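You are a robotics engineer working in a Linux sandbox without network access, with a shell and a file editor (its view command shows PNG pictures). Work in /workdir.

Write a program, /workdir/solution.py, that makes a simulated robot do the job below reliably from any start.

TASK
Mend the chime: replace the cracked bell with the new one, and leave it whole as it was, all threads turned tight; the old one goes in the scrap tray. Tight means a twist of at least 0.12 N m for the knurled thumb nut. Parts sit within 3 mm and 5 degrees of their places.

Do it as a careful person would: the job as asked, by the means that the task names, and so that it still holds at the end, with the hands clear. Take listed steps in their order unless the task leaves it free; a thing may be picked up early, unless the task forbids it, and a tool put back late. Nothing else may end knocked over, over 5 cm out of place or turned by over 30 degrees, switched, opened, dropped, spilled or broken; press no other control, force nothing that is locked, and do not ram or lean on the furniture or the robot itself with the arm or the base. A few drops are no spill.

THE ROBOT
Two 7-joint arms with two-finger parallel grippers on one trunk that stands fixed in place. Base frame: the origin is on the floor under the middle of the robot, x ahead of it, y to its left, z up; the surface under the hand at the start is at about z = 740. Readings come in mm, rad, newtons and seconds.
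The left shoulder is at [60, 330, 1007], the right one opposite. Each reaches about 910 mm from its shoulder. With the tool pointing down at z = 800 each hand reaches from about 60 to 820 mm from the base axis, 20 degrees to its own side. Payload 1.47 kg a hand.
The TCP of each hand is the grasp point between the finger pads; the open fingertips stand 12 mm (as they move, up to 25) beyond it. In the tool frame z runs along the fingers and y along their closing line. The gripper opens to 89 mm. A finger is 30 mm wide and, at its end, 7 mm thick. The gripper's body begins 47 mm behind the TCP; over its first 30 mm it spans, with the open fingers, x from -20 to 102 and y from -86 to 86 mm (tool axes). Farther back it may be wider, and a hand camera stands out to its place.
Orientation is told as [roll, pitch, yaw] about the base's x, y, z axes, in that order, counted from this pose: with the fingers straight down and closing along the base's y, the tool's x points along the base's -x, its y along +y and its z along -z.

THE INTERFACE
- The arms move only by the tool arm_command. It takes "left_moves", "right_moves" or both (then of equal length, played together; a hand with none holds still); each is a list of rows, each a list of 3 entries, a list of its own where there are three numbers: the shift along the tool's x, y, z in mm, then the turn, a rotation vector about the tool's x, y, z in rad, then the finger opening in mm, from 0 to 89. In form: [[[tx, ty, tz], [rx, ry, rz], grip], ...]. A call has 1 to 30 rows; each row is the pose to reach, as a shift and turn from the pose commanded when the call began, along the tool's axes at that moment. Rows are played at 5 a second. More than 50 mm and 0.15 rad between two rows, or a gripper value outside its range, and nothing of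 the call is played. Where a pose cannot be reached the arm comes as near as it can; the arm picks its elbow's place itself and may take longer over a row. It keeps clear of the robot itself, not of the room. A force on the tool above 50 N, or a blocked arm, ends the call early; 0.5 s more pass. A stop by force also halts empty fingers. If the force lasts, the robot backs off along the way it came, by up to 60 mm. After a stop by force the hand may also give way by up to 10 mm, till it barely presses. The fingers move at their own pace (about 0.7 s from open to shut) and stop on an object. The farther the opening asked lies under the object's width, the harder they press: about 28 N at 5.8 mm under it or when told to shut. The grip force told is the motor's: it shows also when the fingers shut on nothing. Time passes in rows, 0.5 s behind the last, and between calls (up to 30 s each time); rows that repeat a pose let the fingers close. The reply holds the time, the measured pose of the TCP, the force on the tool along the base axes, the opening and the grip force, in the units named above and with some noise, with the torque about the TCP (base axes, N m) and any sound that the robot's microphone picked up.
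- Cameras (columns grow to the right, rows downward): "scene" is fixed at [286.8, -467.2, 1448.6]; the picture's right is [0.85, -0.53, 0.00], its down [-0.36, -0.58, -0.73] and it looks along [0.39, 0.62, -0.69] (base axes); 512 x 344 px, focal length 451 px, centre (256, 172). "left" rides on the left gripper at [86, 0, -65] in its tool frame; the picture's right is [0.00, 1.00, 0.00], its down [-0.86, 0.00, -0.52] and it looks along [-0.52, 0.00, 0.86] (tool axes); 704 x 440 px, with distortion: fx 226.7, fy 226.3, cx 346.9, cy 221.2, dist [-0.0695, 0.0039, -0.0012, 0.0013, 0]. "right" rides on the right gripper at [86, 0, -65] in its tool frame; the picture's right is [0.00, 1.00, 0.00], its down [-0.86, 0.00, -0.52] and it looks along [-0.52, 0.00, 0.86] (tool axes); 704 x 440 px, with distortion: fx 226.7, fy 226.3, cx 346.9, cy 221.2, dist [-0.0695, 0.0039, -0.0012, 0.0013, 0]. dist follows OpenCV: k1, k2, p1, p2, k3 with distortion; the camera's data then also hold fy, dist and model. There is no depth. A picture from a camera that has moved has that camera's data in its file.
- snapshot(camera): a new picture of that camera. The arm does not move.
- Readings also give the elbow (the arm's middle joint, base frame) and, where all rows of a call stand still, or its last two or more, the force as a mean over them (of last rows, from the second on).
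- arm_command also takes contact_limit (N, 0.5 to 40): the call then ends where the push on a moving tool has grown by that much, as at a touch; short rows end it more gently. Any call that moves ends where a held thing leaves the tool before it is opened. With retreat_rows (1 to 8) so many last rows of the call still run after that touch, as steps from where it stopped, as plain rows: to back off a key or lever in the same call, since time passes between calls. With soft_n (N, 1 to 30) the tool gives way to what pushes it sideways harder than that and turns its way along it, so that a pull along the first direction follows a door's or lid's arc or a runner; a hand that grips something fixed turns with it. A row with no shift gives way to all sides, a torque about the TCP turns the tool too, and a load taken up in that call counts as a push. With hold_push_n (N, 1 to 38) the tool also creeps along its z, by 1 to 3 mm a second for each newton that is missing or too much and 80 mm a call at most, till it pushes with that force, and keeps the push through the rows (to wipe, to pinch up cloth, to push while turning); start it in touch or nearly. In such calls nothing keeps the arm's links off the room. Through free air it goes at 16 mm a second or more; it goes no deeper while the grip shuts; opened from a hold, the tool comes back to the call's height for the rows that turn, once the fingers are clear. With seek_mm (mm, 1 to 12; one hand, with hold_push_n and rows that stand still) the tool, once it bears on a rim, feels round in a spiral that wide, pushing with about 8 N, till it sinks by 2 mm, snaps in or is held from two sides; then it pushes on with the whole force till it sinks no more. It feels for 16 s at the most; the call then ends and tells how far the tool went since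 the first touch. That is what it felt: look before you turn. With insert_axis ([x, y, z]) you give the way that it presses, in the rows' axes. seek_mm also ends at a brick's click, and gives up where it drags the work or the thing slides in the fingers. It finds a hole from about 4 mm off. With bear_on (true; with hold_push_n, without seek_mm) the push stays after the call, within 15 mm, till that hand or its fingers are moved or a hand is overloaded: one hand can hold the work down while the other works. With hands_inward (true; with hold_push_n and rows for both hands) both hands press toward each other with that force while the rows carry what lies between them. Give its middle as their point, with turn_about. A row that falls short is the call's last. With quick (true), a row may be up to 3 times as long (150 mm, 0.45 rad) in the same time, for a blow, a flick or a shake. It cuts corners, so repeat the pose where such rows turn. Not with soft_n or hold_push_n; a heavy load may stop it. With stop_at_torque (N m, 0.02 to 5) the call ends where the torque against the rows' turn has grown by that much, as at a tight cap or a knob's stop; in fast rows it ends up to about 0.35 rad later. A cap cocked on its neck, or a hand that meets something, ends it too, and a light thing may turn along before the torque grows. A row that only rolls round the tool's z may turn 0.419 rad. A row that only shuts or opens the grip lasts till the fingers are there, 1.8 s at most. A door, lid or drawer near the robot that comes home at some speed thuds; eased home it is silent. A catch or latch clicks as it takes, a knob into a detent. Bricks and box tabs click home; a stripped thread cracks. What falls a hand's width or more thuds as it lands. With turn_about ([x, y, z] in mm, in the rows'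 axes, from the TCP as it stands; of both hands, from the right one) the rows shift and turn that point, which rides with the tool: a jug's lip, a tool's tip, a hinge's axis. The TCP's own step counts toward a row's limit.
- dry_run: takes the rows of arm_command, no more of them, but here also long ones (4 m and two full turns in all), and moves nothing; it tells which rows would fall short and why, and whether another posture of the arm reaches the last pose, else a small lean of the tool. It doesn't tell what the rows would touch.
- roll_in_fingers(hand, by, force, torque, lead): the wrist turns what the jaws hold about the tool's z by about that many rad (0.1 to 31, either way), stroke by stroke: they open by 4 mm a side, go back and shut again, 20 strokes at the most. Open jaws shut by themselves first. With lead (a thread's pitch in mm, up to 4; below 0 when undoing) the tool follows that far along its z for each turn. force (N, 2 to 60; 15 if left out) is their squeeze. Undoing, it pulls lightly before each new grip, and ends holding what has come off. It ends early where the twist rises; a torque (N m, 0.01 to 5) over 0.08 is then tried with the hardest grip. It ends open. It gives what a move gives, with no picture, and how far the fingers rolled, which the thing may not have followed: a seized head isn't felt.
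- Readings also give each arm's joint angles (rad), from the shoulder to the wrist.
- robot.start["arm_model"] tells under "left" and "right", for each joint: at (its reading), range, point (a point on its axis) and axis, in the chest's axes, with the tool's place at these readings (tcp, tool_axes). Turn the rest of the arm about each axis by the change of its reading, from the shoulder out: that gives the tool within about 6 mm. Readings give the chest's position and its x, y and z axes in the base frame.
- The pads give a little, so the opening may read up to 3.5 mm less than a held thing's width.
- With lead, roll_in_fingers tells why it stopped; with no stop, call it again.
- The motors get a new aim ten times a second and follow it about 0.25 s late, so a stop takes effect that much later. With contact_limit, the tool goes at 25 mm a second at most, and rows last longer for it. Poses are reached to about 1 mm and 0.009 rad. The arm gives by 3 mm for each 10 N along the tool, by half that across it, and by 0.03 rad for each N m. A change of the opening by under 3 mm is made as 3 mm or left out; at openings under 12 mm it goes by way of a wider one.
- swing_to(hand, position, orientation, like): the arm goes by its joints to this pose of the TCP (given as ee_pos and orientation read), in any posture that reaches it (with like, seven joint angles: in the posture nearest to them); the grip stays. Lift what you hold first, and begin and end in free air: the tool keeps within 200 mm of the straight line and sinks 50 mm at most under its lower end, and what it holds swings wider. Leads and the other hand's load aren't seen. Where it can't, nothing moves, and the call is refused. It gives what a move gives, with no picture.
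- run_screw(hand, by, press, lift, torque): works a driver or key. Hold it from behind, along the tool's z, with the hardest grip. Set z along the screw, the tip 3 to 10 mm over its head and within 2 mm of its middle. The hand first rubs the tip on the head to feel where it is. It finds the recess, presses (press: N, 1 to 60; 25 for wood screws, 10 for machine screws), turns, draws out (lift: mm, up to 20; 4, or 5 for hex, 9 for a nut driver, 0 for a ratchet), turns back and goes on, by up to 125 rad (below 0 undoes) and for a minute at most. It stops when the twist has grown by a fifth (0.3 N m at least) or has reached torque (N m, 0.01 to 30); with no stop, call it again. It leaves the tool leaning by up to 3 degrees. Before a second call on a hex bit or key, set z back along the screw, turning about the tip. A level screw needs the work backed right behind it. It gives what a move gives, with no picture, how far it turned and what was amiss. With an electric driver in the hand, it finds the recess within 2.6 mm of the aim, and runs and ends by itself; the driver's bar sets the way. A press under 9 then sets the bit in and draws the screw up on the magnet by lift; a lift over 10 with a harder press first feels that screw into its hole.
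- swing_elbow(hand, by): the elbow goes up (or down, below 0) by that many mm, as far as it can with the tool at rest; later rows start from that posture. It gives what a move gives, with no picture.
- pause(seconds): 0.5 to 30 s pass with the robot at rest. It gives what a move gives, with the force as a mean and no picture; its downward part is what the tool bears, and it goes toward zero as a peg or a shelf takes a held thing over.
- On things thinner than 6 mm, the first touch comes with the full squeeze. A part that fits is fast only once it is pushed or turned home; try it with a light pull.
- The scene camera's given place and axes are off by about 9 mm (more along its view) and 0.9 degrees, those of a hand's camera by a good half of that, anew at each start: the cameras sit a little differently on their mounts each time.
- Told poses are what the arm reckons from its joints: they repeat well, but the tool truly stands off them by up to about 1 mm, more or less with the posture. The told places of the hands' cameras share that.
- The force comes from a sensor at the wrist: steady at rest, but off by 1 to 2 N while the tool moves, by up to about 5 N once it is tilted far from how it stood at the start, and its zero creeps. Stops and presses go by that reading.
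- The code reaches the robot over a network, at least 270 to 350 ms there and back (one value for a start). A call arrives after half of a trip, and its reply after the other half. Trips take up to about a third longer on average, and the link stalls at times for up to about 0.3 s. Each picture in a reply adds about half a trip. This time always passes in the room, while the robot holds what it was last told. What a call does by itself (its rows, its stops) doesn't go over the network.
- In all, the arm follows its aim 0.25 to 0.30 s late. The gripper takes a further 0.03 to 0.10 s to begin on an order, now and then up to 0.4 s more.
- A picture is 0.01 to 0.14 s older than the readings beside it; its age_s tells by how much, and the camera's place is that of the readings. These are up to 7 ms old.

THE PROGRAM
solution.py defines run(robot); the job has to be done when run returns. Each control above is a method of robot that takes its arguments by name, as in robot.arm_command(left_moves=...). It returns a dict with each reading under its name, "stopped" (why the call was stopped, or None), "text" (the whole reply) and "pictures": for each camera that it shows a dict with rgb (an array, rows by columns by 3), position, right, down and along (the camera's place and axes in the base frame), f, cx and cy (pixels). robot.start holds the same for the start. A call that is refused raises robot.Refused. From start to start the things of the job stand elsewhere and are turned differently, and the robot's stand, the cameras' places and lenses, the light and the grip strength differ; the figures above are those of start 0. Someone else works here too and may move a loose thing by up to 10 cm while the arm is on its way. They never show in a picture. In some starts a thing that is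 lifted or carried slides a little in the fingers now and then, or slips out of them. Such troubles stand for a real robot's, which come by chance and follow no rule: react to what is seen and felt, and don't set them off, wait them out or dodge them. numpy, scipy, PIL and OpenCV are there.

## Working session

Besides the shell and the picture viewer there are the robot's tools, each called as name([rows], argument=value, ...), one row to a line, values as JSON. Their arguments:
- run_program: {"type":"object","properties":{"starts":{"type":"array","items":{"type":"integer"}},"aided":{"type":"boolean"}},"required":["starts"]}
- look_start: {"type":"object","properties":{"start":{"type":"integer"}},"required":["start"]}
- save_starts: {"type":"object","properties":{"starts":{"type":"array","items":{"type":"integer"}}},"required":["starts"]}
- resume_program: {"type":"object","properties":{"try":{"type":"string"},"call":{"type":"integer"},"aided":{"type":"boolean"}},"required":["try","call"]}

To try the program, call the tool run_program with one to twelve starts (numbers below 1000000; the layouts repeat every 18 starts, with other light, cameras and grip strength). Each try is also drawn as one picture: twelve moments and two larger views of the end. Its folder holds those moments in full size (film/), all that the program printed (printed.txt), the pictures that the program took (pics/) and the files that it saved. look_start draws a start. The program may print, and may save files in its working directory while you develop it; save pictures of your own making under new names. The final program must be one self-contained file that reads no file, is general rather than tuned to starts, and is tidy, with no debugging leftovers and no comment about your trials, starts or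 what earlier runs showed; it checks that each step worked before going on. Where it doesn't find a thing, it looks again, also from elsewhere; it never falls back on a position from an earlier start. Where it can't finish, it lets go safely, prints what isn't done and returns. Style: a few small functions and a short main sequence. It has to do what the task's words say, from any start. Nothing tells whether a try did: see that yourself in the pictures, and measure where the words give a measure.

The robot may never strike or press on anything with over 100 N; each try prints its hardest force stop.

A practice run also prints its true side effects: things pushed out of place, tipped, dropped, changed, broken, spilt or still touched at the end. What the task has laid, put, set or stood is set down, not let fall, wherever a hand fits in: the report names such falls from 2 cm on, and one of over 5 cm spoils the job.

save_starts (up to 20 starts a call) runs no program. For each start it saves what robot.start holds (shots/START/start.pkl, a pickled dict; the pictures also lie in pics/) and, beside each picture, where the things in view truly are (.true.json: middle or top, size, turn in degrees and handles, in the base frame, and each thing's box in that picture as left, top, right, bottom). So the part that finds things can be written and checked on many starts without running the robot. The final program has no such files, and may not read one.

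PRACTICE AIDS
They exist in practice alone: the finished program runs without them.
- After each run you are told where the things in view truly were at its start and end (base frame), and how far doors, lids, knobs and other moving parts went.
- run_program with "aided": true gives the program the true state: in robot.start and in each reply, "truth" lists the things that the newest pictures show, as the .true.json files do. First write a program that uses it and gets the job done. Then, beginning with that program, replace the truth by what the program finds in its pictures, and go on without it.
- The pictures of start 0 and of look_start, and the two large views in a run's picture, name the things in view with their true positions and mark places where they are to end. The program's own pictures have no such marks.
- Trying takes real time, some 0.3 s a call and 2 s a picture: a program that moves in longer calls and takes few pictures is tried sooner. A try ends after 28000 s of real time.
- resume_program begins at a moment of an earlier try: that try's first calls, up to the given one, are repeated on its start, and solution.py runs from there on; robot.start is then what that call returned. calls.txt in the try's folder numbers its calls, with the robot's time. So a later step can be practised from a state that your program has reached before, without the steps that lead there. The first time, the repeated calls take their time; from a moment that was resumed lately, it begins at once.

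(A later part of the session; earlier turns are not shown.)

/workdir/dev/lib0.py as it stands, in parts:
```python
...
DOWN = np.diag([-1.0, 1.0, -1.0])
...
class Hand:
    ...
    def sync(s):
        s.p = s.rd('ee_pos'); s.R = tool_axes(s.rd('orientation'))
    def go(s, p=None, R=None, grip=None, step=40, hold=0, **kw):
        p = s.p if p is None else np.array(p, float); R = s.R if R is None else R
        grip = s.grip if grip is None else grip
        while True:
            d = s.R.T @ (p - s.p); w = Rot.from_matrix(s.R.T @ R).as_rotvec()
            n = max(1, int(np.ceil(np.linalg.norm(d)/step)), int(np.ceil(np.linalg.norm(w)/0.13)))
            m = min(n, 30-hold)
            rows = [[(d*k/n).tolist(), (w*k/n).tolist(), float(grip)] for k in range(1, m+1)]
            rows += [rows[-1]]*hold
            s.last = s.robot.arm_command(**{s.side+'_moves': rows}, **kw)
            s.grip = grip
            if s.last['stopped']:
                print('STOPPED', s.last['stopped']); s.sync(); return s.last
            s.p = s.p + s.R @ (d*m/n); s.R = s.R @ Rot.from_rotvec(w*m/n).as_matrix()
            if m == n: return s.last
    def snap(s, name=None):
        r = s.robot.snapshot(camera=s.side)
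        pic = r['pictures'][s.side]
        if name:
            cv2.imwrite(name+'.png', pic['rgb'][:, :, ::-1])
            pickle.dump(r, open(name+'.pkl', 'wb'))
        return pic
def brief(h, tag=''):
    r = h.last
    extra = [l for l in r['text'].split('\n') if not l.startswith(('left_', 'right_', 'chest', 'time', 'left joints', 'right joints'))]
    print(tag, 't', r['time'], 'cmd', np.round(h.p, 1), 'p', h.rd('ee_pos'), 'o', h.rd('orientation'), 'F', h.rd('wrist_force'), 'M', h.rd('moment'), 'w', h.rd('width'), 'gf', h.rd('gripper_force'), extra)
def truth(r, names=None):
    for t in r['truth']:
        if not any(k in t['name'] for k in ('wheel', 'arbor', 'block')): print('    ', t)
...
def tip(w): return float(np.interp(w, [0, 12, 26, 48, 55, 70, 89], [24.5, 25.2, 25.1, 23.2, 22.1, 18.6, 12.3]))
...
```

View /workdir/v/a.png

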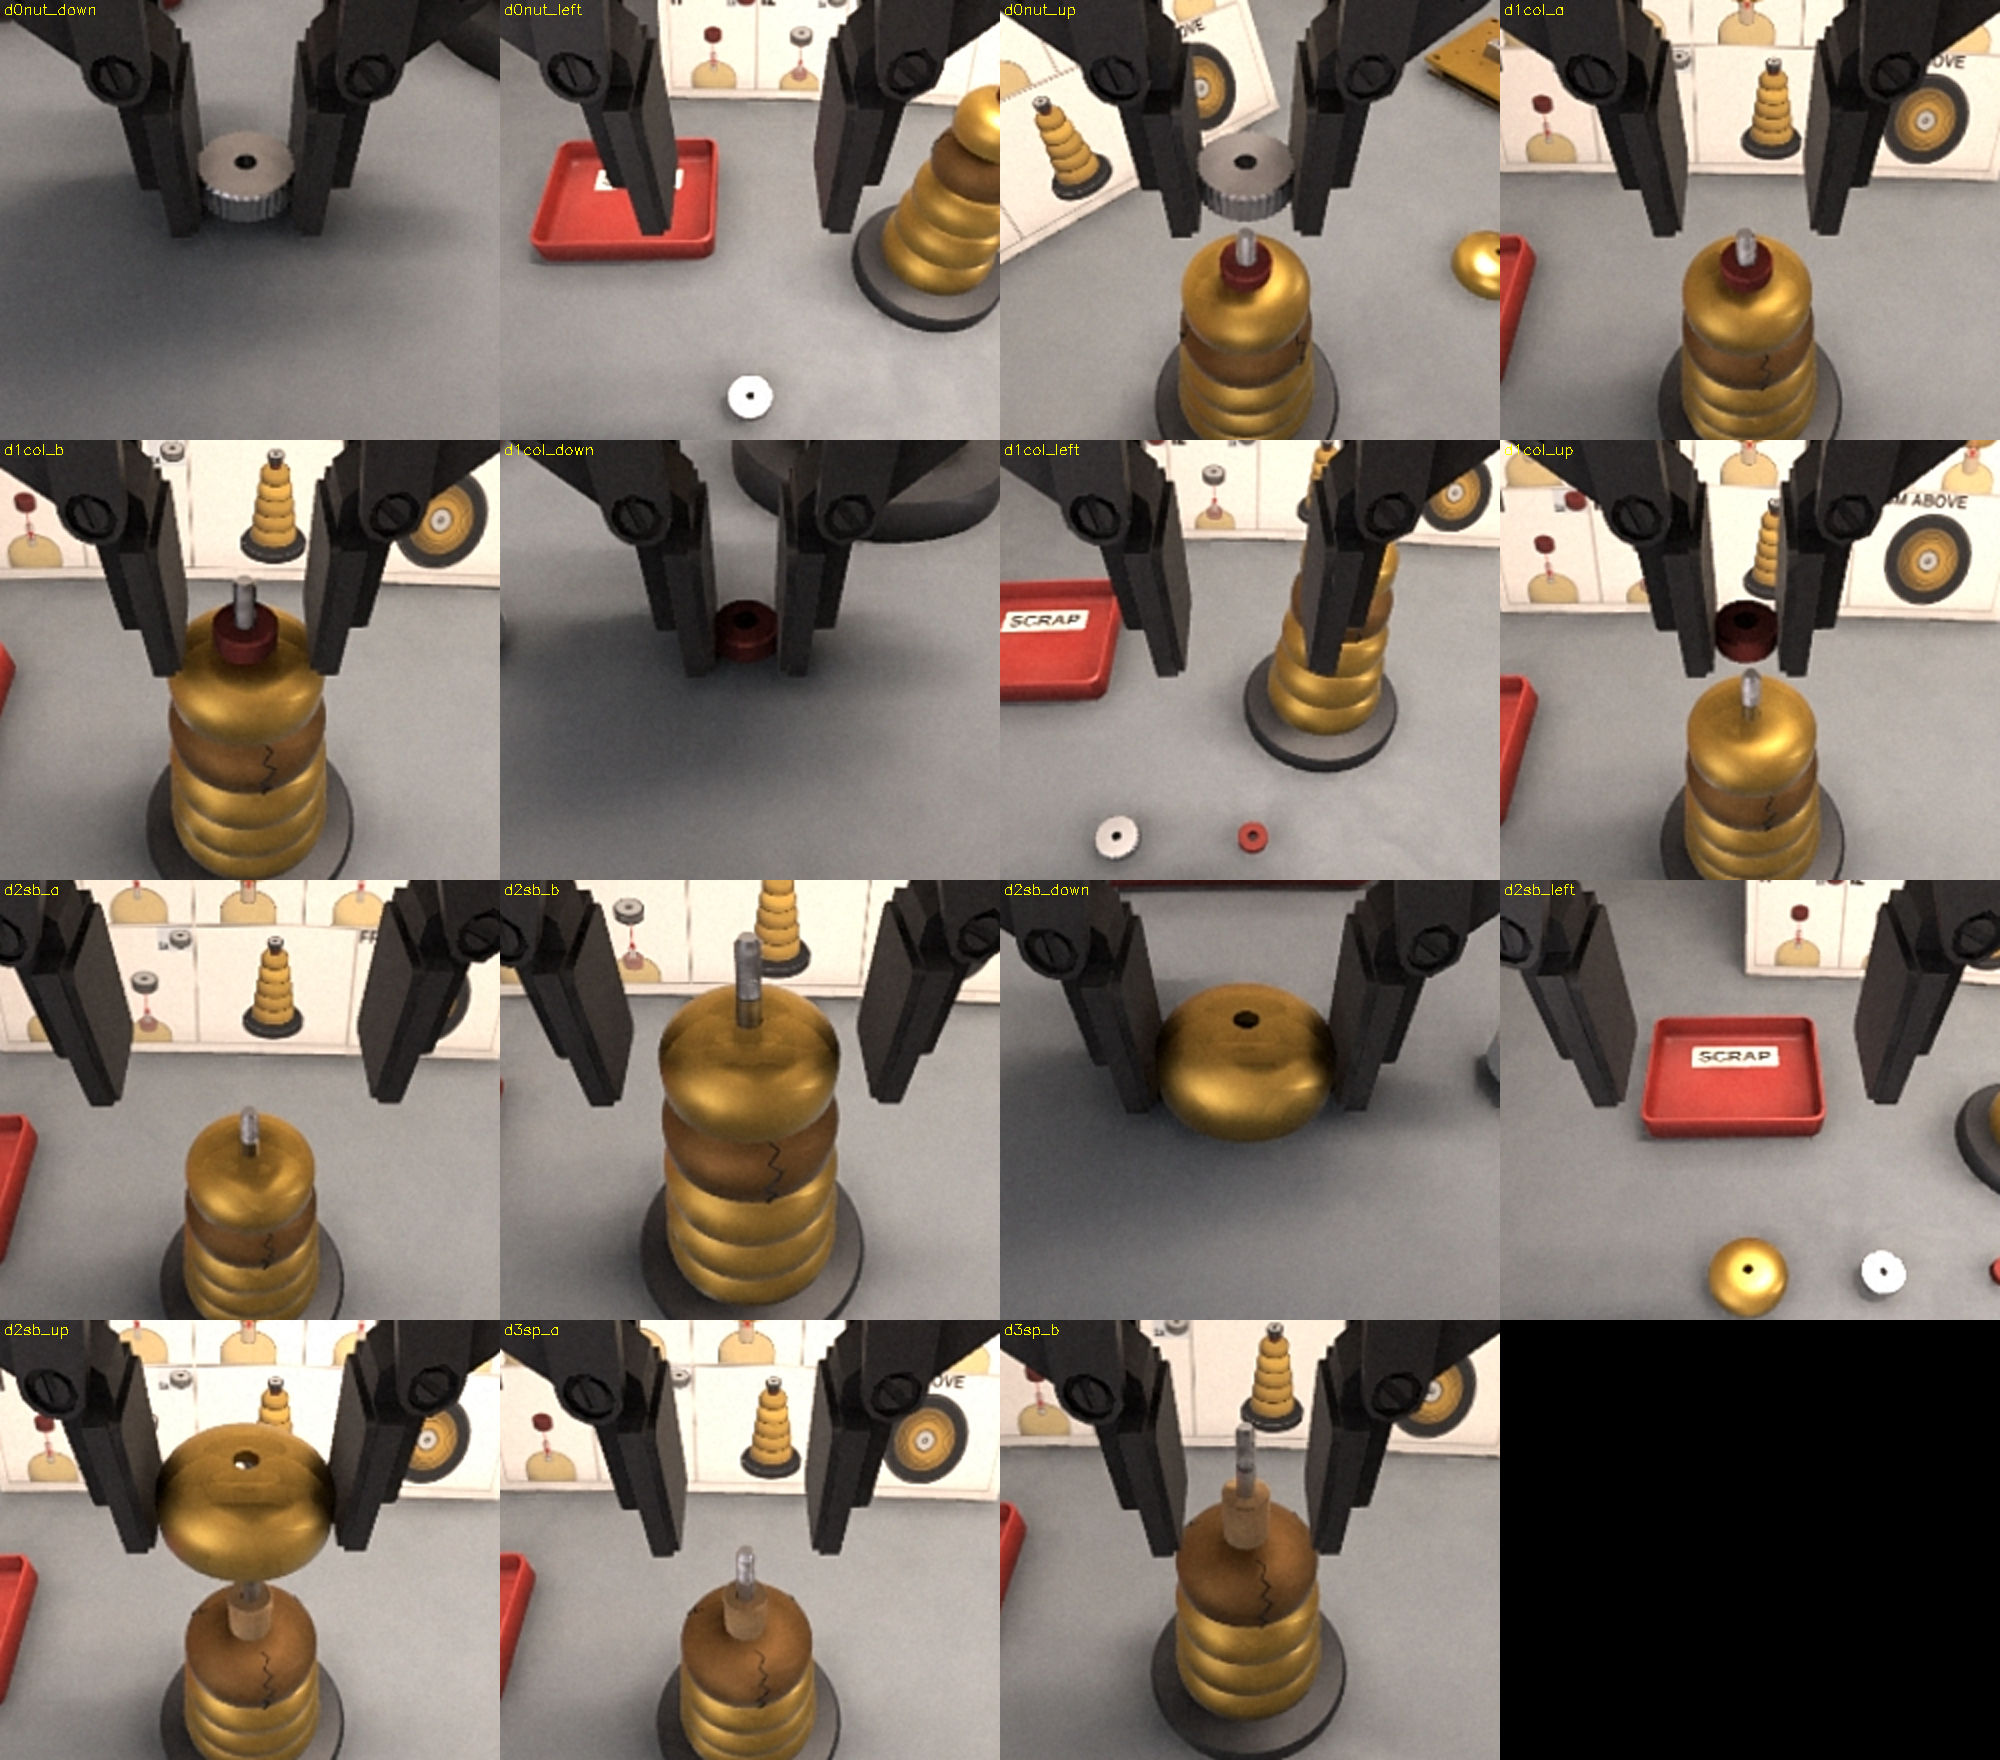

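```bash
cd /workdir; cat >> dev/lib0.py <<'EOF'
def put(h, xy, z, w, name):
    h.go([h.p[0], h.p[1], 940]); brief(h, 'up'); h.snap(name+'_up')
    h.go([xy[0], xy[1], 940], DOWN)
    h.go([xy[0], xy[1], z+8], hold=2); brief(h, 'above')
    h.go([xy[0], xy[1], z-6], step=1, contact_limit=3); brief(h, 'down'); h.snap(name+'_down')
    h.go(grip=w+14, hold=2); brief(h, 'open')
    h.go([xy[0], xy[1], 940]); h.snap(name+'_left')
def take(h, xy, z, w, name):
    h.go([xy[0], xy[1], 940], DOWN, grip=w+16)
    h.go([xy[0], xy[1], z+tip(w)+40], hold=2); h.snap(name+'_a')
    h.go([xy[0], xy[1], z+tip(w)], hold=2); brief(h); h.snap(name+'_b')
    h.go(grip=0, hold=3); brief(h, 'grip')
EOF
cat dev/lib0.py > solution.py; cat >> solution.py <<'EOF'
def run(robot):
    h = Hand(robot, 'left')
    take(h, (620, 40), 857.5, 16, 'e0sp')
    put(h, (520, 10), 766, 16, 'e0sp')
    take(h, (620, 40), 835.5, 55, 'e1cb')
    put(h, (680, 260), 768, 55, 'e1cb')
    take(h, (571, -157), 741, 55, 'e2nb')
    h.go([h.p[0], h.p[1], 930]); brief(h); 
    h.go([620, 40, 930], hold=2); brief(h); h.snap('e3')
    truth(robot.snapshot(camera='left'))
EOF
```

```text
(no output)
```

resume_program(try="005_start0", call=89, aided=true)

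```text
start 0: the program ran to its end; ended at 357 s after 40 calls; force stops 0; side effects: none; picture: runs/006_start0/film.png
truly, at the start (base frame, mm): largest bell middle [620.0, 40.0, 773.0], turned -90.0 degrees; second largest bell middle [620.0, 40.0, 797.0], turned -90.0 degrees; middle bell middle [620.0, 40.0, 821.0], turned -90.0 degrees; new bell middle [571.0, -157.0, 751.0], turned -23.0 degrees; smallest bell middle [620.0, 40.0, 869.0], turned -90.0 degrees; knurled thumb nut middle [620.0, 40.0, 893.0], turned -90.0 degrees; cracked bell middle [620.0, 40.0, 845.0], turned -90.0 degrees; scrap top [680.0, 260.0, 744.0], turned -90.0 degrees; fly arbor middle [493.0, -348.0, 777.0], turned -90.0 degrees; bell stand middle [620.0, 40.0, 820.0], turned -90.0 degrees; pin wheel middle [555.0, -383.0, 777.0], turned -90.0 degrees; warning wheel middle [493.0, -418.0, 777.0], turned -90.0 degrees; strike train block middle [525.0, -405.0, 748.0], turned -90.0 degrees
truly, at the end (base frame, mm): largest bell middle [620.0, 40.0, 773.0], turned -90.0 degrees; second largest bell middle [620.0, 40.0, 797.0], turned -90.0 degrees; middle bell middle [620.0, 40.0, 821.0], turned -90.0 degrees; new bell middle [571.0, -157.0, 751.0], turned -23.0 degrees; boxwood spacer middle [514.0, 26.0, 747.0], turned -157.0 degrees; smallest bell middle [520.0, 250.0, 749.0], turned -90.0 degrees; red fibre collet middle [520.0, 90.0, 744.0], turned -89.0 degrees; knurled thumb nut middle [519.0, 170.0, 746.0], turned 87.0 degrees; cracked bell middle [620.0, 40.0, 845.0], turned -90.0 degrees; scrap top [680.0, 260.0, 744.0], turned -90.0 degrees; scrap tray middle [680.0, 260.0, 752.0], turned -90.0 degrees; bell stand middle [620.0, 40.0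, 820.0], turned -90.0 degrees; fly arbor middle [493.0, -348.0, 777.0], turned -90.0 degrees; pin wheel middle [555.0, -383.0, 777.0], turned -90.0 degrees; warning wheel middle [493.0, -418.0, 777.0], turned -90.0 degrees; chime leaflet middle [907.0, 37.0, 873.0], turned -92.0 degrees
 (row 1: the arm would meet the other arm; short by 20.0 mm and 0.0 rad)']
grip t 352.3 cmd [ 571.  -157.   763.1] p [531.2  13.8 923.5] o [ 0.007  0.    -0.019] F [-0.6  0.2  0.1] M [-0.03 -0.08  0.  ] w 0.0 gf 21.0 []
 t 353.9 cmd [ 571. -157.  930.] p [ 530.3   13.  1050.3] o [ 0.007  0.    -0.019] F [-0.2  0.6 -0.1] M [-0.09 -0.02 -0.01] w 0.0 gf 20.7 ['left hand out of reach, approached as far as the arm can: row 4 (row 4: joint 7 at its end (1 is at the shoulder); short by 7.0 mm and 0.0 rad)']
 t 356.4 cmd [620.  40. 930.] p [ 583.5  209.2 1052. ] o [ 0.007  0.    -0.019] F [-0.4  0.   0.1] M [-0.01 -0.06  0.  ] w 0.0 gf 20.3 []
     {'name': 'largest bell', 'centre': [620.0, 40.0, 773.0], 'size': [76.0, 76.0, 28.0], 'yaw': -90.0, 'tilt': 0, 'foot_top_z': [759.0, 787.0]}
     {'name': 'second largest bell', 'centre': [620.0, 40.0, 797.0], 'size': [69.0, 69.0, 25.0], 'yaw': -90.0, 'tilt': 0, 'foot_top_z': [785.0, 810.0]}
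     {'name': 'middle bell', 'centre': [620.0, 40.0, 821.0], 'size': [62.0, 62.0, 23.0], 'yaw': -90.0, 'tilt': 0, 'foot_top_z': [810.0, 833.0]}
     {'name': 'new bell', 'centre': [571.0, -157.0, 751.0], 'size': [55.0, 55.0, 21.0], 'yaw': -23.0, 'tilt': 0, 'foot_top_z': [740.0, 761.0]}
     {'name': 'boxwood spacer', 'centre': [514.0, 26.0, 747.0], 'size': [16.0, 16.0, 20.0], 'yaw': -157.0, 'tilt': 90, 'foot_top_z': [737.0, 758.0]}
     {'name': 'smallest bell', 'centre': [520.0, 250.0, 749.0], 'size': [48.0, 48.0, 19.0], 'yaw': -90.0, 'tilt': 0, 'foot_top_z': [740.0, 759.0]}
     {'name': 'red fibre collet', 'centre': [520.0, 90.0, 744.0], 'size': [18.0, 18.0, 8.0], 'yaw': -89.0, 'tilt': 0, 'foot_top_z': [740.0, 748.0]}
     {'name': 'knurled thumb nut', 'centre': [519.0, 170.0, 746.0], 'size': [26.0, 26.0, 13.0], 'yaw': 87.0, 'tilt': 0, 'foot_top_z': [740.0, 753.0]}
     {'name': 'cracked bell', 'centre': [620.0, 40.0, 845.0], 'size': [55.0, 55.0, 21.0], 'yaw': -90.0, 'tilt': 0, 'foot_top_z': [835.0, 856.0]}
     {'name': 'scrap', 'top': [680.0, 260.0, 744.0], 'size': [124.0, 104.0], 'yaw': -90.0}
     {'name': 'scrap tray', 'centre': [680.0, 260.0, 752.0], 'size': [130.0, 110.0, 24.0], 'yaw': -90.0, 'tilt': 0, 'foot_top_z': [740.0, 764.0]}
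     {'name': 'bell stand', 'centre': [620.0, 40.0, 820.0], 'size': [110.0, 110.0, 160.0], 'yaw': -90.0, 'tilt': 0, 'foot_top_z': [740.0, 900.0]}
     {'name': 'chime leaflet', 'centre': [907.0, 37.0, 873.0], 'size': [420.0, 193.0, 265.0], 'yaw': -92.0, 'tilt': 0, 'foot_top_z': [740.0, 1005.0]}
```

```bash
cd /workdir; grep -vE "^STOPPED|^   " runs/006_start0/printed.txt | cut -c1-380; tail -42 runs/006_start0/calls.txt | head -16
```

```text
 t 308.6 cmd [620.   40.  882.7] p [620.   39.7 882.3] o [-0.002  0.002  0.002] F [-0.5  0.4  0.3] M [-0.06 -0.06  0.01] w 31.2 gf 0.1 []
grip t 311.1 cmd [620.   40.  882.7] p [620.1  39.7 882.5] o [-0.003  0.002  0.002] F [-0.3  0.7  0.4] M [-0.09 -0.03  0.01] w 15.9 gf 27.8 []
up t 312.3 cmd [620.  40. 940.] p [619.8  40.  939.6] o [-0.003  0.002  0.002] F [-0.3  0.2 -0.1] M [-0.04 -0.04  0.  ] w 15.9 gf 28.6 []
above t 315.2 cmd [520.  10. 774.] p [520.2   9.3 930. ] o [ 0.    -0.004  0.   ] F [-0.6  0.6  0. ] M [-0.08 -0.09  0.  ] w 15.9 gf 27.6 ['left hand out of reach, approached as far as the arm can: row 1 (row 1: the arm would meet the other arm; short by 24.0 mm and 0.0 rad)']
down t 316.9 cmd [520.  10. 760.] p [520.    9.6 929. ] o [ 0.    -0.004  0.   ] F [-0.5  0.4  0. ] M [-0.05 -0.07  0.  ] w 15.9 gf 27.7 ['left hand out of reach, approached as far as the arm can: row 4 (row 4: the arm would meet the other arm; short by 3.0 mm and 0.0 rad)']
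open t 319.0 cmd [520.  10. 760.] p [520.    9.6 929. ] o [ 0.    -0.004  0.   ] F [-0.6  0.4  0.1] M [-0.05 -0.09  0.  ] w 30.0 gf 0.0 ['heard: thud']
 t 326.5 cmd [620.   40.  857.6] p [529.6  14.6 964.4] o [ 0.002 -0.005 -0.011] F [-0.1  0.6  0.1] M [-0.08  0.    0.01] w 71.2 gf 0.0 []
grip t 329.2 cmd [620.   40.  857.6] p [529.6  14.6 964.5] o [ 0.002 -0.005 -0.011] F [-0.2  0.6  0.2] M [-0.09 -0.02  0.01] w 0.0 gf 21.1 []
up t 330.7 cmd [620.  40. 940.] p [ 529.2   14.1 1046.5] o [ 0.003 -0.005 -0.01 ] F [-0.5  0.5 -0.1] M [-0.06 -0.06  0.01] w 0.0 gf 20.5 []
above t 335.4 cmd [680. 260. 776.] p [592.3 234.6 883.2] o [ 0.001 -0.005 -0.011] F [-0.5  0.2  0.2] M [-0.04 -0.05  0.  ] w 0.0 gf 21.5 []
down t 339.1 cmd [680. 260. 762.] p [592.4 234.3 869.6] o [ 0.001 -0.005 -0.011] F [-0.2  0.3  0.1] M [-0.05 -0.02  0.01] w 0.0 gf 21.0 []
open t 341.6 cmd [680. 260. 762.] p [592.5 234.4 869.8] o [ 0.001 -0.005 -0.011] F [-0.4  0.3  0.1] M [-0.04 -0.04  0.  ] w 69.2 gf 0.2 []
 t 349.6 cmd [ 571.  -157.   763.1] p [531.2  13.8 923.5] o [ 0.007  0.    -0.019] F [-0.3  0.   0. ] M [ 0.   -0.03  0.  ] w 72.0 gf 0.0 ['left hand out of reach, approached as far as the arm can: row 1 (row 1: the arm would meet the other arm; short by 20.0 mm and 0.0 rad)']
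grip t 352.3 cmd [ 571.  -157.   763.1] p [531.2  13.8 923.5] o [ 0.007  0.    -0.019] F [-0.6  0.2  0.1] M [-0.03 -0.08  0.  ] w 0.0 gf 21.0 []
 t 353.9 cmd [ 571. -157.  930.] p [ 530.3   13.  1050.3] o [ 0.007  0.    -0.019] F [-0.2  0.6 -0.1] M [-0.09 -0.02 -0.01] w 0.0 gf 20.7 ['left hand out of reach, approached as far as the arm can: row 4 (row 4: joint 7 at its end (1 is at the shoulder); short by 7.0 mm and 0.0 rad)']
 t 356.4 cmd [620.  40. 930.] p [ 583.5  209.2 1052. ] o [ 0.007  0.    -0.019] F [-0.4  0.   0.1] M [-0.01 -0.06  0.  ] w 0.0 gf 20.3 []
88 303.0 s snapshot
89 303.5 s snapshot
90 305.2 s arm_command
91 306.7 s arm_command
92 307.0 s snapshot
93 308.6 s arm_command
94 308.9 s snapshot
95 311.1 s arm_command
96 312.3 s arm_command
97 312.6 s snapshot
98 314.2 s arm_command
99 315.2 s arm_command
100 316.9 s arm_command
101 317.2 s snapshot
102 319.0 s arm_command
103 320.9 s arm_command
```

```bash
cd /workdir; python3 - <<'EOF'
s=open('dev/lib0.py').read()
s=s.replace("""            if s.last['stopped']:
                print('STOPPED', s.last['stopped']); s.sync(); return s.last
""","""            if s.last['stopped']:
                print('STOPPED', s.last['stopped']); s.sync(); return s.last
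            if 'out of reach' in s.last['text']:
                brief(s); raise RuntimeError('reach')
""")
open('dev/lib0.py','w').write(s)
EOF
cat dev/lib0.py > solution.py; cat >> solution.py <<'EOF'
def run(robot):
    h = Hand(robot, 'left'); h.grip = 0
    o = Hand(robot, 'right'); o.go([400, -480, 1050], DOWN); brief(o)
    put(h, (520, 10), 766, 16, 'e0sp')
    take(h, (620, 40), 835.5, 55, 'e1cb')
    put(h, (680, 260), 768, 55, 'e1cb')
    take(h, (571, -157), 741, 55, 'e2nb')
    h.go([h.p[0], h.p[1], 930]); brief(h); 
    h.go([620, 40, 930], hold=2); brief(h); h.snap('e3')
    truth(robot.snapshot(camera='left'))
EOF
```

```text
(no output)
```

resume_program(try="006_start0", call=97, aided=true)

```text
start 0: the program crashed; ended at 353 s after 26 calls; force stops 0; side effects: none; picture: runs/007_start0/film.png
truly, at the start (base frame, mm): largest bell middle [620.0, 40.0, 773.0], turned -90.0 degrees; second largest bell middle [620.0, 40.0, 797.0], turned -90.0 degrees; middle bell middle [620.0, 40.0, 821.0], turned -90.0 degrees; new bell middle [571.0, -157.0, 751.0], turned -23.0 degrees; smallest bell middle [620.0, 40.0, 869.0], turned -90.0 degrees; knurled thumb nut middle [620.0, 40.0, 893.0], turned -90.0 degrees; cracked bell middle [620.0, 40.0, 845.0], turned -90.0 degrees; scrap top [680.0, 260.0, 744.0], turned -90.0 degrees; fly arbor middle [493.0, -348.0, 777.0], turned -90.0 degrees; bell stand middle [620.0, 40.0, 820.0], turned -90.0 degrees; pin wheel middle [555.0, -383.0, 777.0], turned -90.0 degrees; warning wheel middle [493.0, -418.0, 777.0], turned -90.0 degrees; strike train block middle [525.0, -405.0, 748.0], turned -90.0 degrees
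truly, at the end (base frame, mm): largest bell middle [620.0, 40.0, 773.0], turned -90.0 degrees; second largest bell middle [620.0, 40.0, 797.0], turned -90.0 degrees; middle bell middle [620.0, 40.0, 821.0], turned -90.0 degrees; boxwood spacer middle [620.0, 40.0, 843.0], turned -90.0 degrees; new bell middle [571.0, -157.0, 751.0], turned -23.0 degrees; boxwood spacer middle [521.0, 10.0, 750.0], turned -90.0 degrees; smallest bell middle [520.0, 250.0, 749.0], turned -90.0 degrees; red fibre collet middle [520.0, 90.0, 744.0], turned -89.0 degrees; knurled thumb nut middle [519.0, 170.0, 746.0], turned 87.0 degrees; cracked bell middle [680.0, 261.0, 755.0], turned -90.0 degrees; scrap top [680.0, 260.0, 744.0], turned -90.0 degrees; bell stand middle [620.0, 40.0, 820.0], turned -90.0 degrees; warning wheel middle [493.0, -418.0, 777.0], turned -90.0 degrees; scrap tray middle [680.0, 260.0, 752.0], turned -90.0 degrees; chime leaflet middle [907.0, 37.0, 873.0], turned -92.0 degrees; fly arbor middle [493.0, -348.0, 777.0], turned -90.0 degrees
  10.3 766.6] o [ 0.002 -0.004 -0.002] F [-0.3  0.2  0.6] M [-0.01 -0.03  0.  ] w 15.9 gf 28.3 ["stopped in row 11 (left hand): the force on the tool changed by as much as was asked; the commanded pose now lies on the row's line, as far along as the tool got"]
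open t 326.0 cmd [520.8  10.3 766.6] p [520.8  10.2 766.6] o [ 0.002 -0.004 -0.002] F [-0.5  0.1  0.1] M [-0.02 -0.05  0.  ] w 30.0 gf 0.0 []
 t 335.0 cmd [620.   40.  857.6] p [620.7  40.4 857.5] o [ 0.003 -0.003 -0.003] F [0.2 0.7 0.1] M [-0.1   0.04  0.  ] w 71.2 gf 0.2 []
grip t 337.3 cmd [620.   40.  857.6] p [620.6  40.  857.6] o [ 0.001 -0.003 -0.003] F [0.  0.5 0. ] M [-0.08  0.    0.  ] w 54.8 gf 27.7 []
up t 338.9 cmd [620.  40. 940.] p [620.2  40.2 940.1] o [ 0.003 -0.003 -0.003] F [-0.1  0.3 -0.6] M [-0.04 -0.01  0.01] w 54.8 gf 28.0 []
above t 343.8 cmd [680. 260. 776.] p [679.6 260.3 775.7] o [ 0.002 -0.002  0.   ] F [-0.4  0.1 -0.8] M [-0.01 -0.06  0.  ] w 54.8 gf 27.5 []
STOPPED stopped in row 11 (left hand): the force on the tool changed by as much as was asked; the commanded pose now lies on the row's line, as far along as the tool got
down t 346.8 cmd [680.6 260.2 767.1] p [680.6 260.2 767.1] o [ 0.    -0.002  0.   ] F [-0.5  0.3  0.2] M [-0.1  -0.03  0.  ] w 54.8 gf 27.9 ["stopped in row 11 (left hand): the force on the tool changed by as much as was asked; the commanded pose now lies on the row's line, as far along as the tool got"]
open t 348.9 cmd [680.6 260.2 767.1] p [680.6 260.3 767.1] o [ 0.002 -0.002  0.   ] F [0.  0.5 0.2] M [-0.08  0.01  0.01] w 69.2 gf 0.2 []
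 t 353.2 cmd [680. 260. 940.] p [622.1  41.2 940. ] o [ 0.004 -0.002  0.001] F [-0.4  0.6  0.3] M [-0.09 -0.04  0.01] w 69.2 gf 0.1 ['left hand out of reach, approached as far as the arm can: row 6 (row 6: joint 7 at its end (1 is at the shoulder); short by 9.0 mm and 0.0 rad)']
Traceback (most recent call last):
  File "solution.py", line 73, in run
    take(h, (571, -157), 741, 55, 'e2nb')
    ~~~~^^^^^^^^^^^^^^^^^^^^^^^^^^^^^^^^^
  File "solution.py", line 63, in take
    h.go([xy[0], xy[1], 940], DOWN, grip=w+16)
    ~~~~^^^^^^^^^^^^^^^^^^^^^^^^^^^^^^^^^^^^^^
  File "solution.py", line 31, in go
    brief(s); raise RuntimeError('reach')
              ^^^^^^^^^^^^^^^^^^^^^^^^^^^
RuntimeError: reach
```

```bash
cd /workdir; python3 -c "
import pickle,glob
for f in sorted(glob.glob('runs/00[3457]_start0/*.pkl')):
    r=pickle.load(open(f,'rb')); print(f[5:], r['left_ee_pos'], r['left_orientation'], r['left_joint angles'], r['left_elbow'])
"
```

```text
Traceback (most recent call last):
  File "<string>", line 4, in <module>
    r=pickle.load(open(f,'rb')); print(f[5:], r['left_ee_pos'], r['left_orientation'], r['left_joint angles'], r['left_elbow'])
                                              ~^^^^^^^^^^^^^^^
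KeyError: 'left_ee_pos'
```

View /workdir/runs/007_start0/film.png

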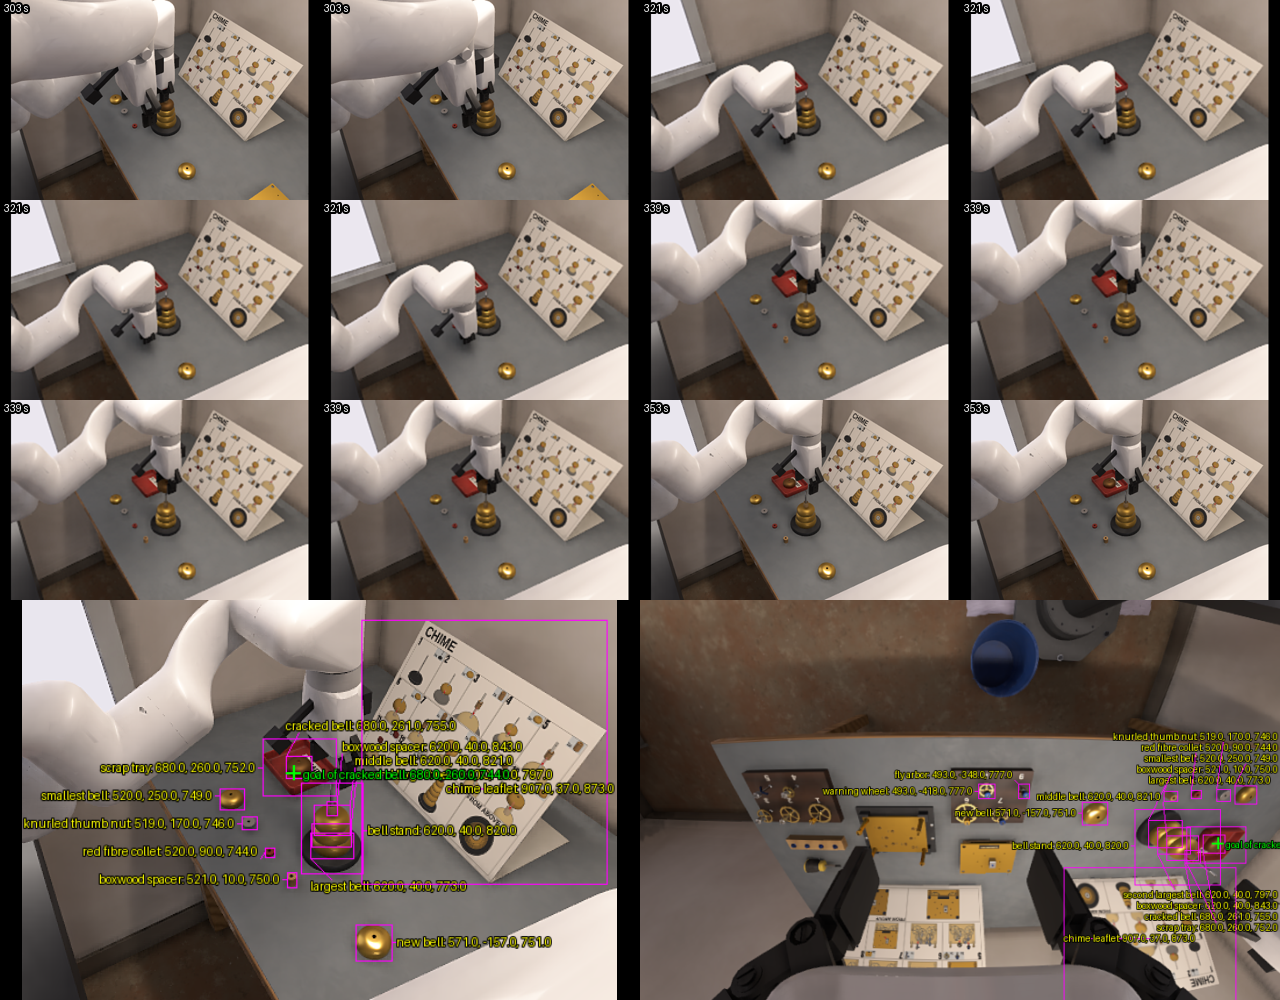

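```bash
cd /workdir; cat > dev/lib1.py <<'EOF'
import numpy as np, cv2, pickle, time
from scipy.spatial.transform import Rotation as Rot
DOWN = np.diag([-1.0, 1.0, -1.0])
def axes(yaw, lean=0.0):
    return Rot.from_euler('ZY', [yaw, -lean]).as_matrix() @ DOWN
def tip(w): return float(np.interp(w, [0, 12, 26, 48, 55, 70, 89], [24.5, 25.2, 25.1, 23.2, 22.1, 18.6, 12.3]))
class Hand:
    def __init__(s, robot, side):
        s.robot, s.side = robot, side
        s.sign = 1 if side == 'left' else -1
        s.last = robot.start
        s.sync()
        s.grip = min(float(s.rd('width')), 89) if s.rd('gripper_force') < 5 else 0
    def rd(s, k): return np.array(s.last[s.side+'_'+k], float)
    def mR(s): return Rot.from_euler('xyz', s.rd('orientation')).as_matrix() @ DOWN
    def heading(s, p): return np.arctan2(p[1]-330*s.sign, p[0]-60)
    def sync(s):
        s.p = s.rd('ee_pos'); s.R = s.mR()
        yaw = np.arctan2(-s.R[0, 1], s.R[1, 1])
        about = s.heading(s.p) + s.sign*(s.rd('joint angles')[6] + np.pi)
        s.yaw = yaw + 2*np.pi*np.round((about-yaw)/(2*np.pi))
    def go(s, p=None, yaw=None, lean=0.0, grip=None, step=40, hold=0, **kw):
        p = s.p if p is None else np.array(p, float); yaw = s.yaw if yaw is None else yaw
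        grip = s.grip if grip is None else grip
        tilt0 = Rot.from_matrix(axes(s.yaw).T @ s.R).as_rotvec(); tilt1 = Rot.from_matrix(axes(yaw).T @ axes(yaw, lean)).as_rotvec()
        turn = abs(yaw-s.yaw) + np.linalg.norm(tilt1-tilt0)
        n = max(1, int(np.ceil(np.linalg.norm(p-s.p)/step)), int(np.ceil(turn/0.14)))
        path = [(s.p+(p-s.p)*u, s.yaw+(yaw-s.yaw)*u, tilt0+(tilt1-tilt0)*u) for u in np.arange(1, n+1)/n]
        path += [path[-1]]*hold
        size = 20 if turn > 2.8 else 30
        for k in range(0, len(path), size):
            part = [(q, y, axes(y) @ Rot.from_rotvec(t).as_matrix()) for q, y, t in path[k:k+size]]
            rows = [[(s.R.T @ (q-s.p)).tolist(), Rot.from_matrix(s.R.T @ R).as_rotvec().tolist(), float(grip)] for q, y, R in part]
            s.last = s.robot.arm_command(**{s.side+'_moves': rows}, **kw)
            s.grip = grip
            if s.last['stopped']:
                s.sync(); return False
            if 'out of reach' in s.last['text']:
                brief(s); raise RuntimeError('reach')
            s.p, s.yaw, s.R = part[-1]
        return True
    def snap(s, name=None):
        r = s.robot.snapshot(camera=s.side)
        pic = r['pictures'][s.side]
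        if name:
            cv2.imwrite(name+'.png', pic['rgb'][:, :, ::-1])
            pickle.dump(dict(r, reading=s.last), open(name+'.pkl', 'wb'))
        return pic
def brief(h, tag=''):
    r = h.last
    extra = [l for l in r['text'].split('\n') if not l.startswith(('left_', 'right_', 'chest', 'time', 'left joints', 'right joints'))]
    extra = [e.replace("; the commanded pose now lies on the row's line, as far along as the tool got", '').replace('the force on the tool changed by as much as was asked', 'touch') for e in extra]
    print(tag, 't', r['time'], 'cmd', np.round(h.p, 1), 'p', h.rd('ee_pos'), 'o', h.rd('orientation'), 'F', h.rd('wrist_force'), 'M', h.rd('moment'), 'w', h.rd('width'), 'gf', h.rd('gripper_force'), extra)
def truth(r, keys=('',)):
    for t in r['truth']:
        if any(k in t['name'] for k in keys) and not any(k in t['name'] for k in ('wheel', 'arbor', 'block')): print('    ', t)
def pause(h, s=0.5, tag='pause'):
    h.last = h.robot.pause(seconds=s); brief(h, tag)
EOF
cat dev/lib1.py > solution.py; cat >> solution.py <<'EOF'
def fine(h, p, tol=0.2, n=6, gain=1.0):
    p = np.array(p, float)
    for k in range(n):
        e = p - h.rd('ee_pos')
        print('   err', np.round(e, 1), end='')
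        if np.linalg.norm(e[:2]) < tol: break
        h.go(h.p + gain*e, hold=1)
    print()
def run(robot):
    h = Hand(robot, 'left'); print(h.yaw, h.rd('joint angles'))
    h.go([560, 100, 960]); h.go(yaw=0.1); brief(h); print(h.rd('joint angles'), h.rd('elbow'))
    h.go([540, -80, 930], grip=72); print(h.rd('joint angles'), h.rd('elbow'))
    h.go([571, -157, 830], hold=2); brief(h); h.snap('f0')
    h.go([571, -157, 763.5], hold=2); fine(h, [571, -157, 763.5]);  brief(h); h.snap('f1')
    h.go(grip=0, hold=3); brief(h)
    h.go([571, -157, 830]); h.go([540, -80, 930]); 
    h.go([620, 40, 930], hold=2); fine(h, [620, 40, 930]); brief(h); h.snap('f2')
    truth(robot.snapshot(camera='left'), ('new', 'stand'))
    for dx, dy in [(0, 0), (1, 0), (-1, 0), (2, 0), (-2, 0), (0, 1), (0, -1), (0, 2), (0, -2), (3, 0), (0, 3), (5, 0)]:
        h.go([620+dx, 40+dy, 912], hold=1); fine(h, [620+dx, 40+dy, 912])
        h.go([h.p[0], h.p[1], 892], step=1, contact_limit=4); brief(h, f'try {dx} {dy}')
        h.go([h.p[0], h.p[1], 912], step=5)
    h.snap('f3')
    truth(robot.snapshot(camera='left'), ('new', 'stand'))
EOF
tail -3 runs/007_start0/calls.txt
```

```text
121 350.7 s arm_command
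122 351.0 s snapshot
123 353.2 s arm_command
```

resume_program(try="007_start0", call=123, aided=true)

```text
start 0: the program ran to its end; ended at 534 s after 119 calls; force stops 0; side effects: wn bell4 is still touched; picture: runs/008_start0/film.png
truly, at the start (base frame, mm): largest bell middle [620.0, 40.0, 773.0], turned -90.0 degrees; second largest bell middle [620.0, 40.0, 797.0], turned -90.0 degrees; middle bell middle [620.0, 40.0, 821.0], turned -90.0 degrees; new bell middle [571.0, -157.0, 751.0], turned -23.0 degrees; smallest bell middle [620.0, 40.0, 869.0], turned -90.0 degrees; knurled thumb nut middle [620.0, 40.0, 893.0], turned -90.0 degrees; cracked bell middle [620.0, 40.0, 845.0], turned -90.0 degrees; scrap top [680.0, 260.0, 744.0], turned -90.0 degrees; fly arbor middle [493.0, -348.0, 777.0], turned -90.0 degrees; bell stand middle [620.0, 40.0, 820.0], turned -90.0 degrees; pin wheel middle [555.0, -383.0, 777.0], turned -90.0 degrees; warning wheel middle [493.0, -418.0, 777.0], turned -90.0 degrees; strike train block middle [525.0, -405.0, 748.0], turned -90.0 degrees
truly, at the end (base frame, mm): largest bell middle [620.0, 40.0, 773.0], turned -90.0 degrees; second largest bell middle [620.0, 40.0, 797.0], turned -90.0 degrees; middle bell middle [620.0, 40.0, 821.0], turned -90.0 degrees; boxwood spacer middle [620.0, 40.0, 843.0], turned -90.0 degrees; new bell middle [625.0, 40.0, 899.0], turned -23.0 degrees; boxwood spacer middle [521.0, 10.0, 750.0], turned -90.0 degrees; smallest bell middle [520.0, 250.0, 749.0], turned -90.0 degrees; red fibre collet middle [520.0, 90.0, 744.0], turned -89.0 degrees; knurled thumb nut middle [519.0, 170.0, 746.0], turned 87.0 degrees; cracked bell middle [680.0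, 261.0, 755.0], turned -90.0 degrees; scrap top [680.0, 260.0, 744.0], turned -90.0 degrees; bell stand middle [620.0, 40.0, 820.0], turned -90.0 degrees; scrap tray middle [680.0, 260.0, 752.0], turned -90.0 degrees; chime leaflet middle [907.0, 37.0, 873.0], turned -92.0 degrees; warning wheel middle [493.0, -418.0, 777.0], turned -90.0 degrees; fly arbor middle [493.0, -348.0, 777.0], turned -90.0 degrees
.5 -1.2] M [-0.02 -0.09  0.02] w 54.8 gf 27.8 ['stopped in row 15 (left hand): touch']
   err [ 0.3  0.1 -0.8]   err [-0.2 -0.9 -0.2]   err [0.2 0.  0. ]   err [ 0.2  0.1 -0.1]   err [ 0.2  0.1 -0.1]   err [ 0.2  0.1 -0.1]
try 0 1 t 462.4 cmd [620.   40.5 904.5] p [620.   40.5 904.5] o [-0.003  0.004  0.098] F [-1.1  0.1  0.1] M [-0.05 -0.06  0.03] w 54.8 gf 28.0 ['stopped in row 11 (left hand): touch']
   err [-0.5 -0.5  0.4]   err [ 0.   0.4 -0.5]   err [ 0.1  0.2 -0.3]   err [-0.5 -0.7  0.3]   err [0.  0.3 0.5]   err [ 0.9 -0.3 -0.1]
try 0 -1 t 475.0 cmd [620.5  39.1 905. ] p [620.5  39.1 905. ] o [ 0.004 -0.002  0.098] F [-0.4  0.2 -0.6] M [-0.03 -0.03  0.02] w 54.8 gf 28.1 ['stopped in row 9 (left hand): touch']
   err [0.4 0.3 0.5]   err [-0.3 -0.7  0. ]   err [0.4 0.3 0.2]   err [ 0.4  0.3 -0.7]   err [-1.  -0.1 -0.4]   err [0.4 0.3 0.7]
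try 0 2 t 487.7 cmd [620.9  42.2 906.2] p [620.9  42.2 906.2] o [-0.004  0.003  0.096] F [-0.5  0.1  0.7] M [-0.03 -0.06  0.01] w 54.8 gf 28.0 ['stopped in row 10 (left hand): touch']
   err [ 1.1 -0.4  0.4]   err [ 0.2  0.4 -0.1]   err [ 0.2  0.4 -0.2]   err [-0.2 -0.7  0. ]   err [-0.6  0.8  0.5]   err [-0.1 -0.9 -0.6]
try 0 -2 t 500.5 cmd [619.4  38.7 904.6] p [619.4  38.7 904.6] o [0.006 0.    0.096] F [-1.2  1.1 -0.3] M [ 0.   -0.06  0.02] w 54.8 gf 27.7 ['stopped in row 10 (left hand): touch']
   err [-0.1  1.1 -0.2]   err [-0.5  0.2 -0.1]   err [ 0.3 -0.4  0. ]   err [ 0.3 -0.4  0. ]   err [-0.4  0.1  0.3]   err [ 0.1  0.9 -0.4]
try 3 0 t 513.3 cmd [623.1  40.4 905.9] p [623.1  40.4 905.9] o [-0.007 -0.003  0.096] F [-0.3  0.2  0.4] M [-0.02 -0.04  0.02] w 54.8 gf 28.5 ['stopped in row 10 (left hand): touch']
   err [ 0.1 -0.1  0.2]
try 0 3 t 518.7 cmd [620.4  43.1 906.1] p [620.4  43.1 906.1] o [ 0.005 -0.001  0.096] F [-0.5  0.2 -0.2] M [-0.03 -0.09  0.01] w 54.8 gf 28.2 ['stopped in row 10 (left hand): touch']
   err [1.1 0.  0.3]   err [-0.6 -0.3 -0.3]   err [-0.1  0.3  0.2]   err [-0.2  0.3  0.2]   err [-0.2  0.3  0.1]   err [ 0.3 -0.9 -0.8]
try 5 0 t 531.6 cmd [625.4  39.9 905.8] p [625.4  39.9 905.8] o [-0.002  0.005  0.098] F [-0.3  0.2  0.3] M [-0.01 -0.08  0.01] w 54.8 gf 28.1 ['stopped in row 11 (left hand): touch']
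     {'name': 'new bell', 'centre': [625.0, 40.0, 899.0], 'size': [55.0, 55.0, 21.0], 'yaw': -23.0, 'tilt': 5, 'foot_top_z': [885.0, 912.0]}
     {'name': 'bell stand', 'centre': [620.0, 40.0, 820.0], 'size': [110.0, 110.0, 160.0], 'yaw': -90.0, 'tilt': 0, 'foot_top_z': [740.0, 900.0]}
```

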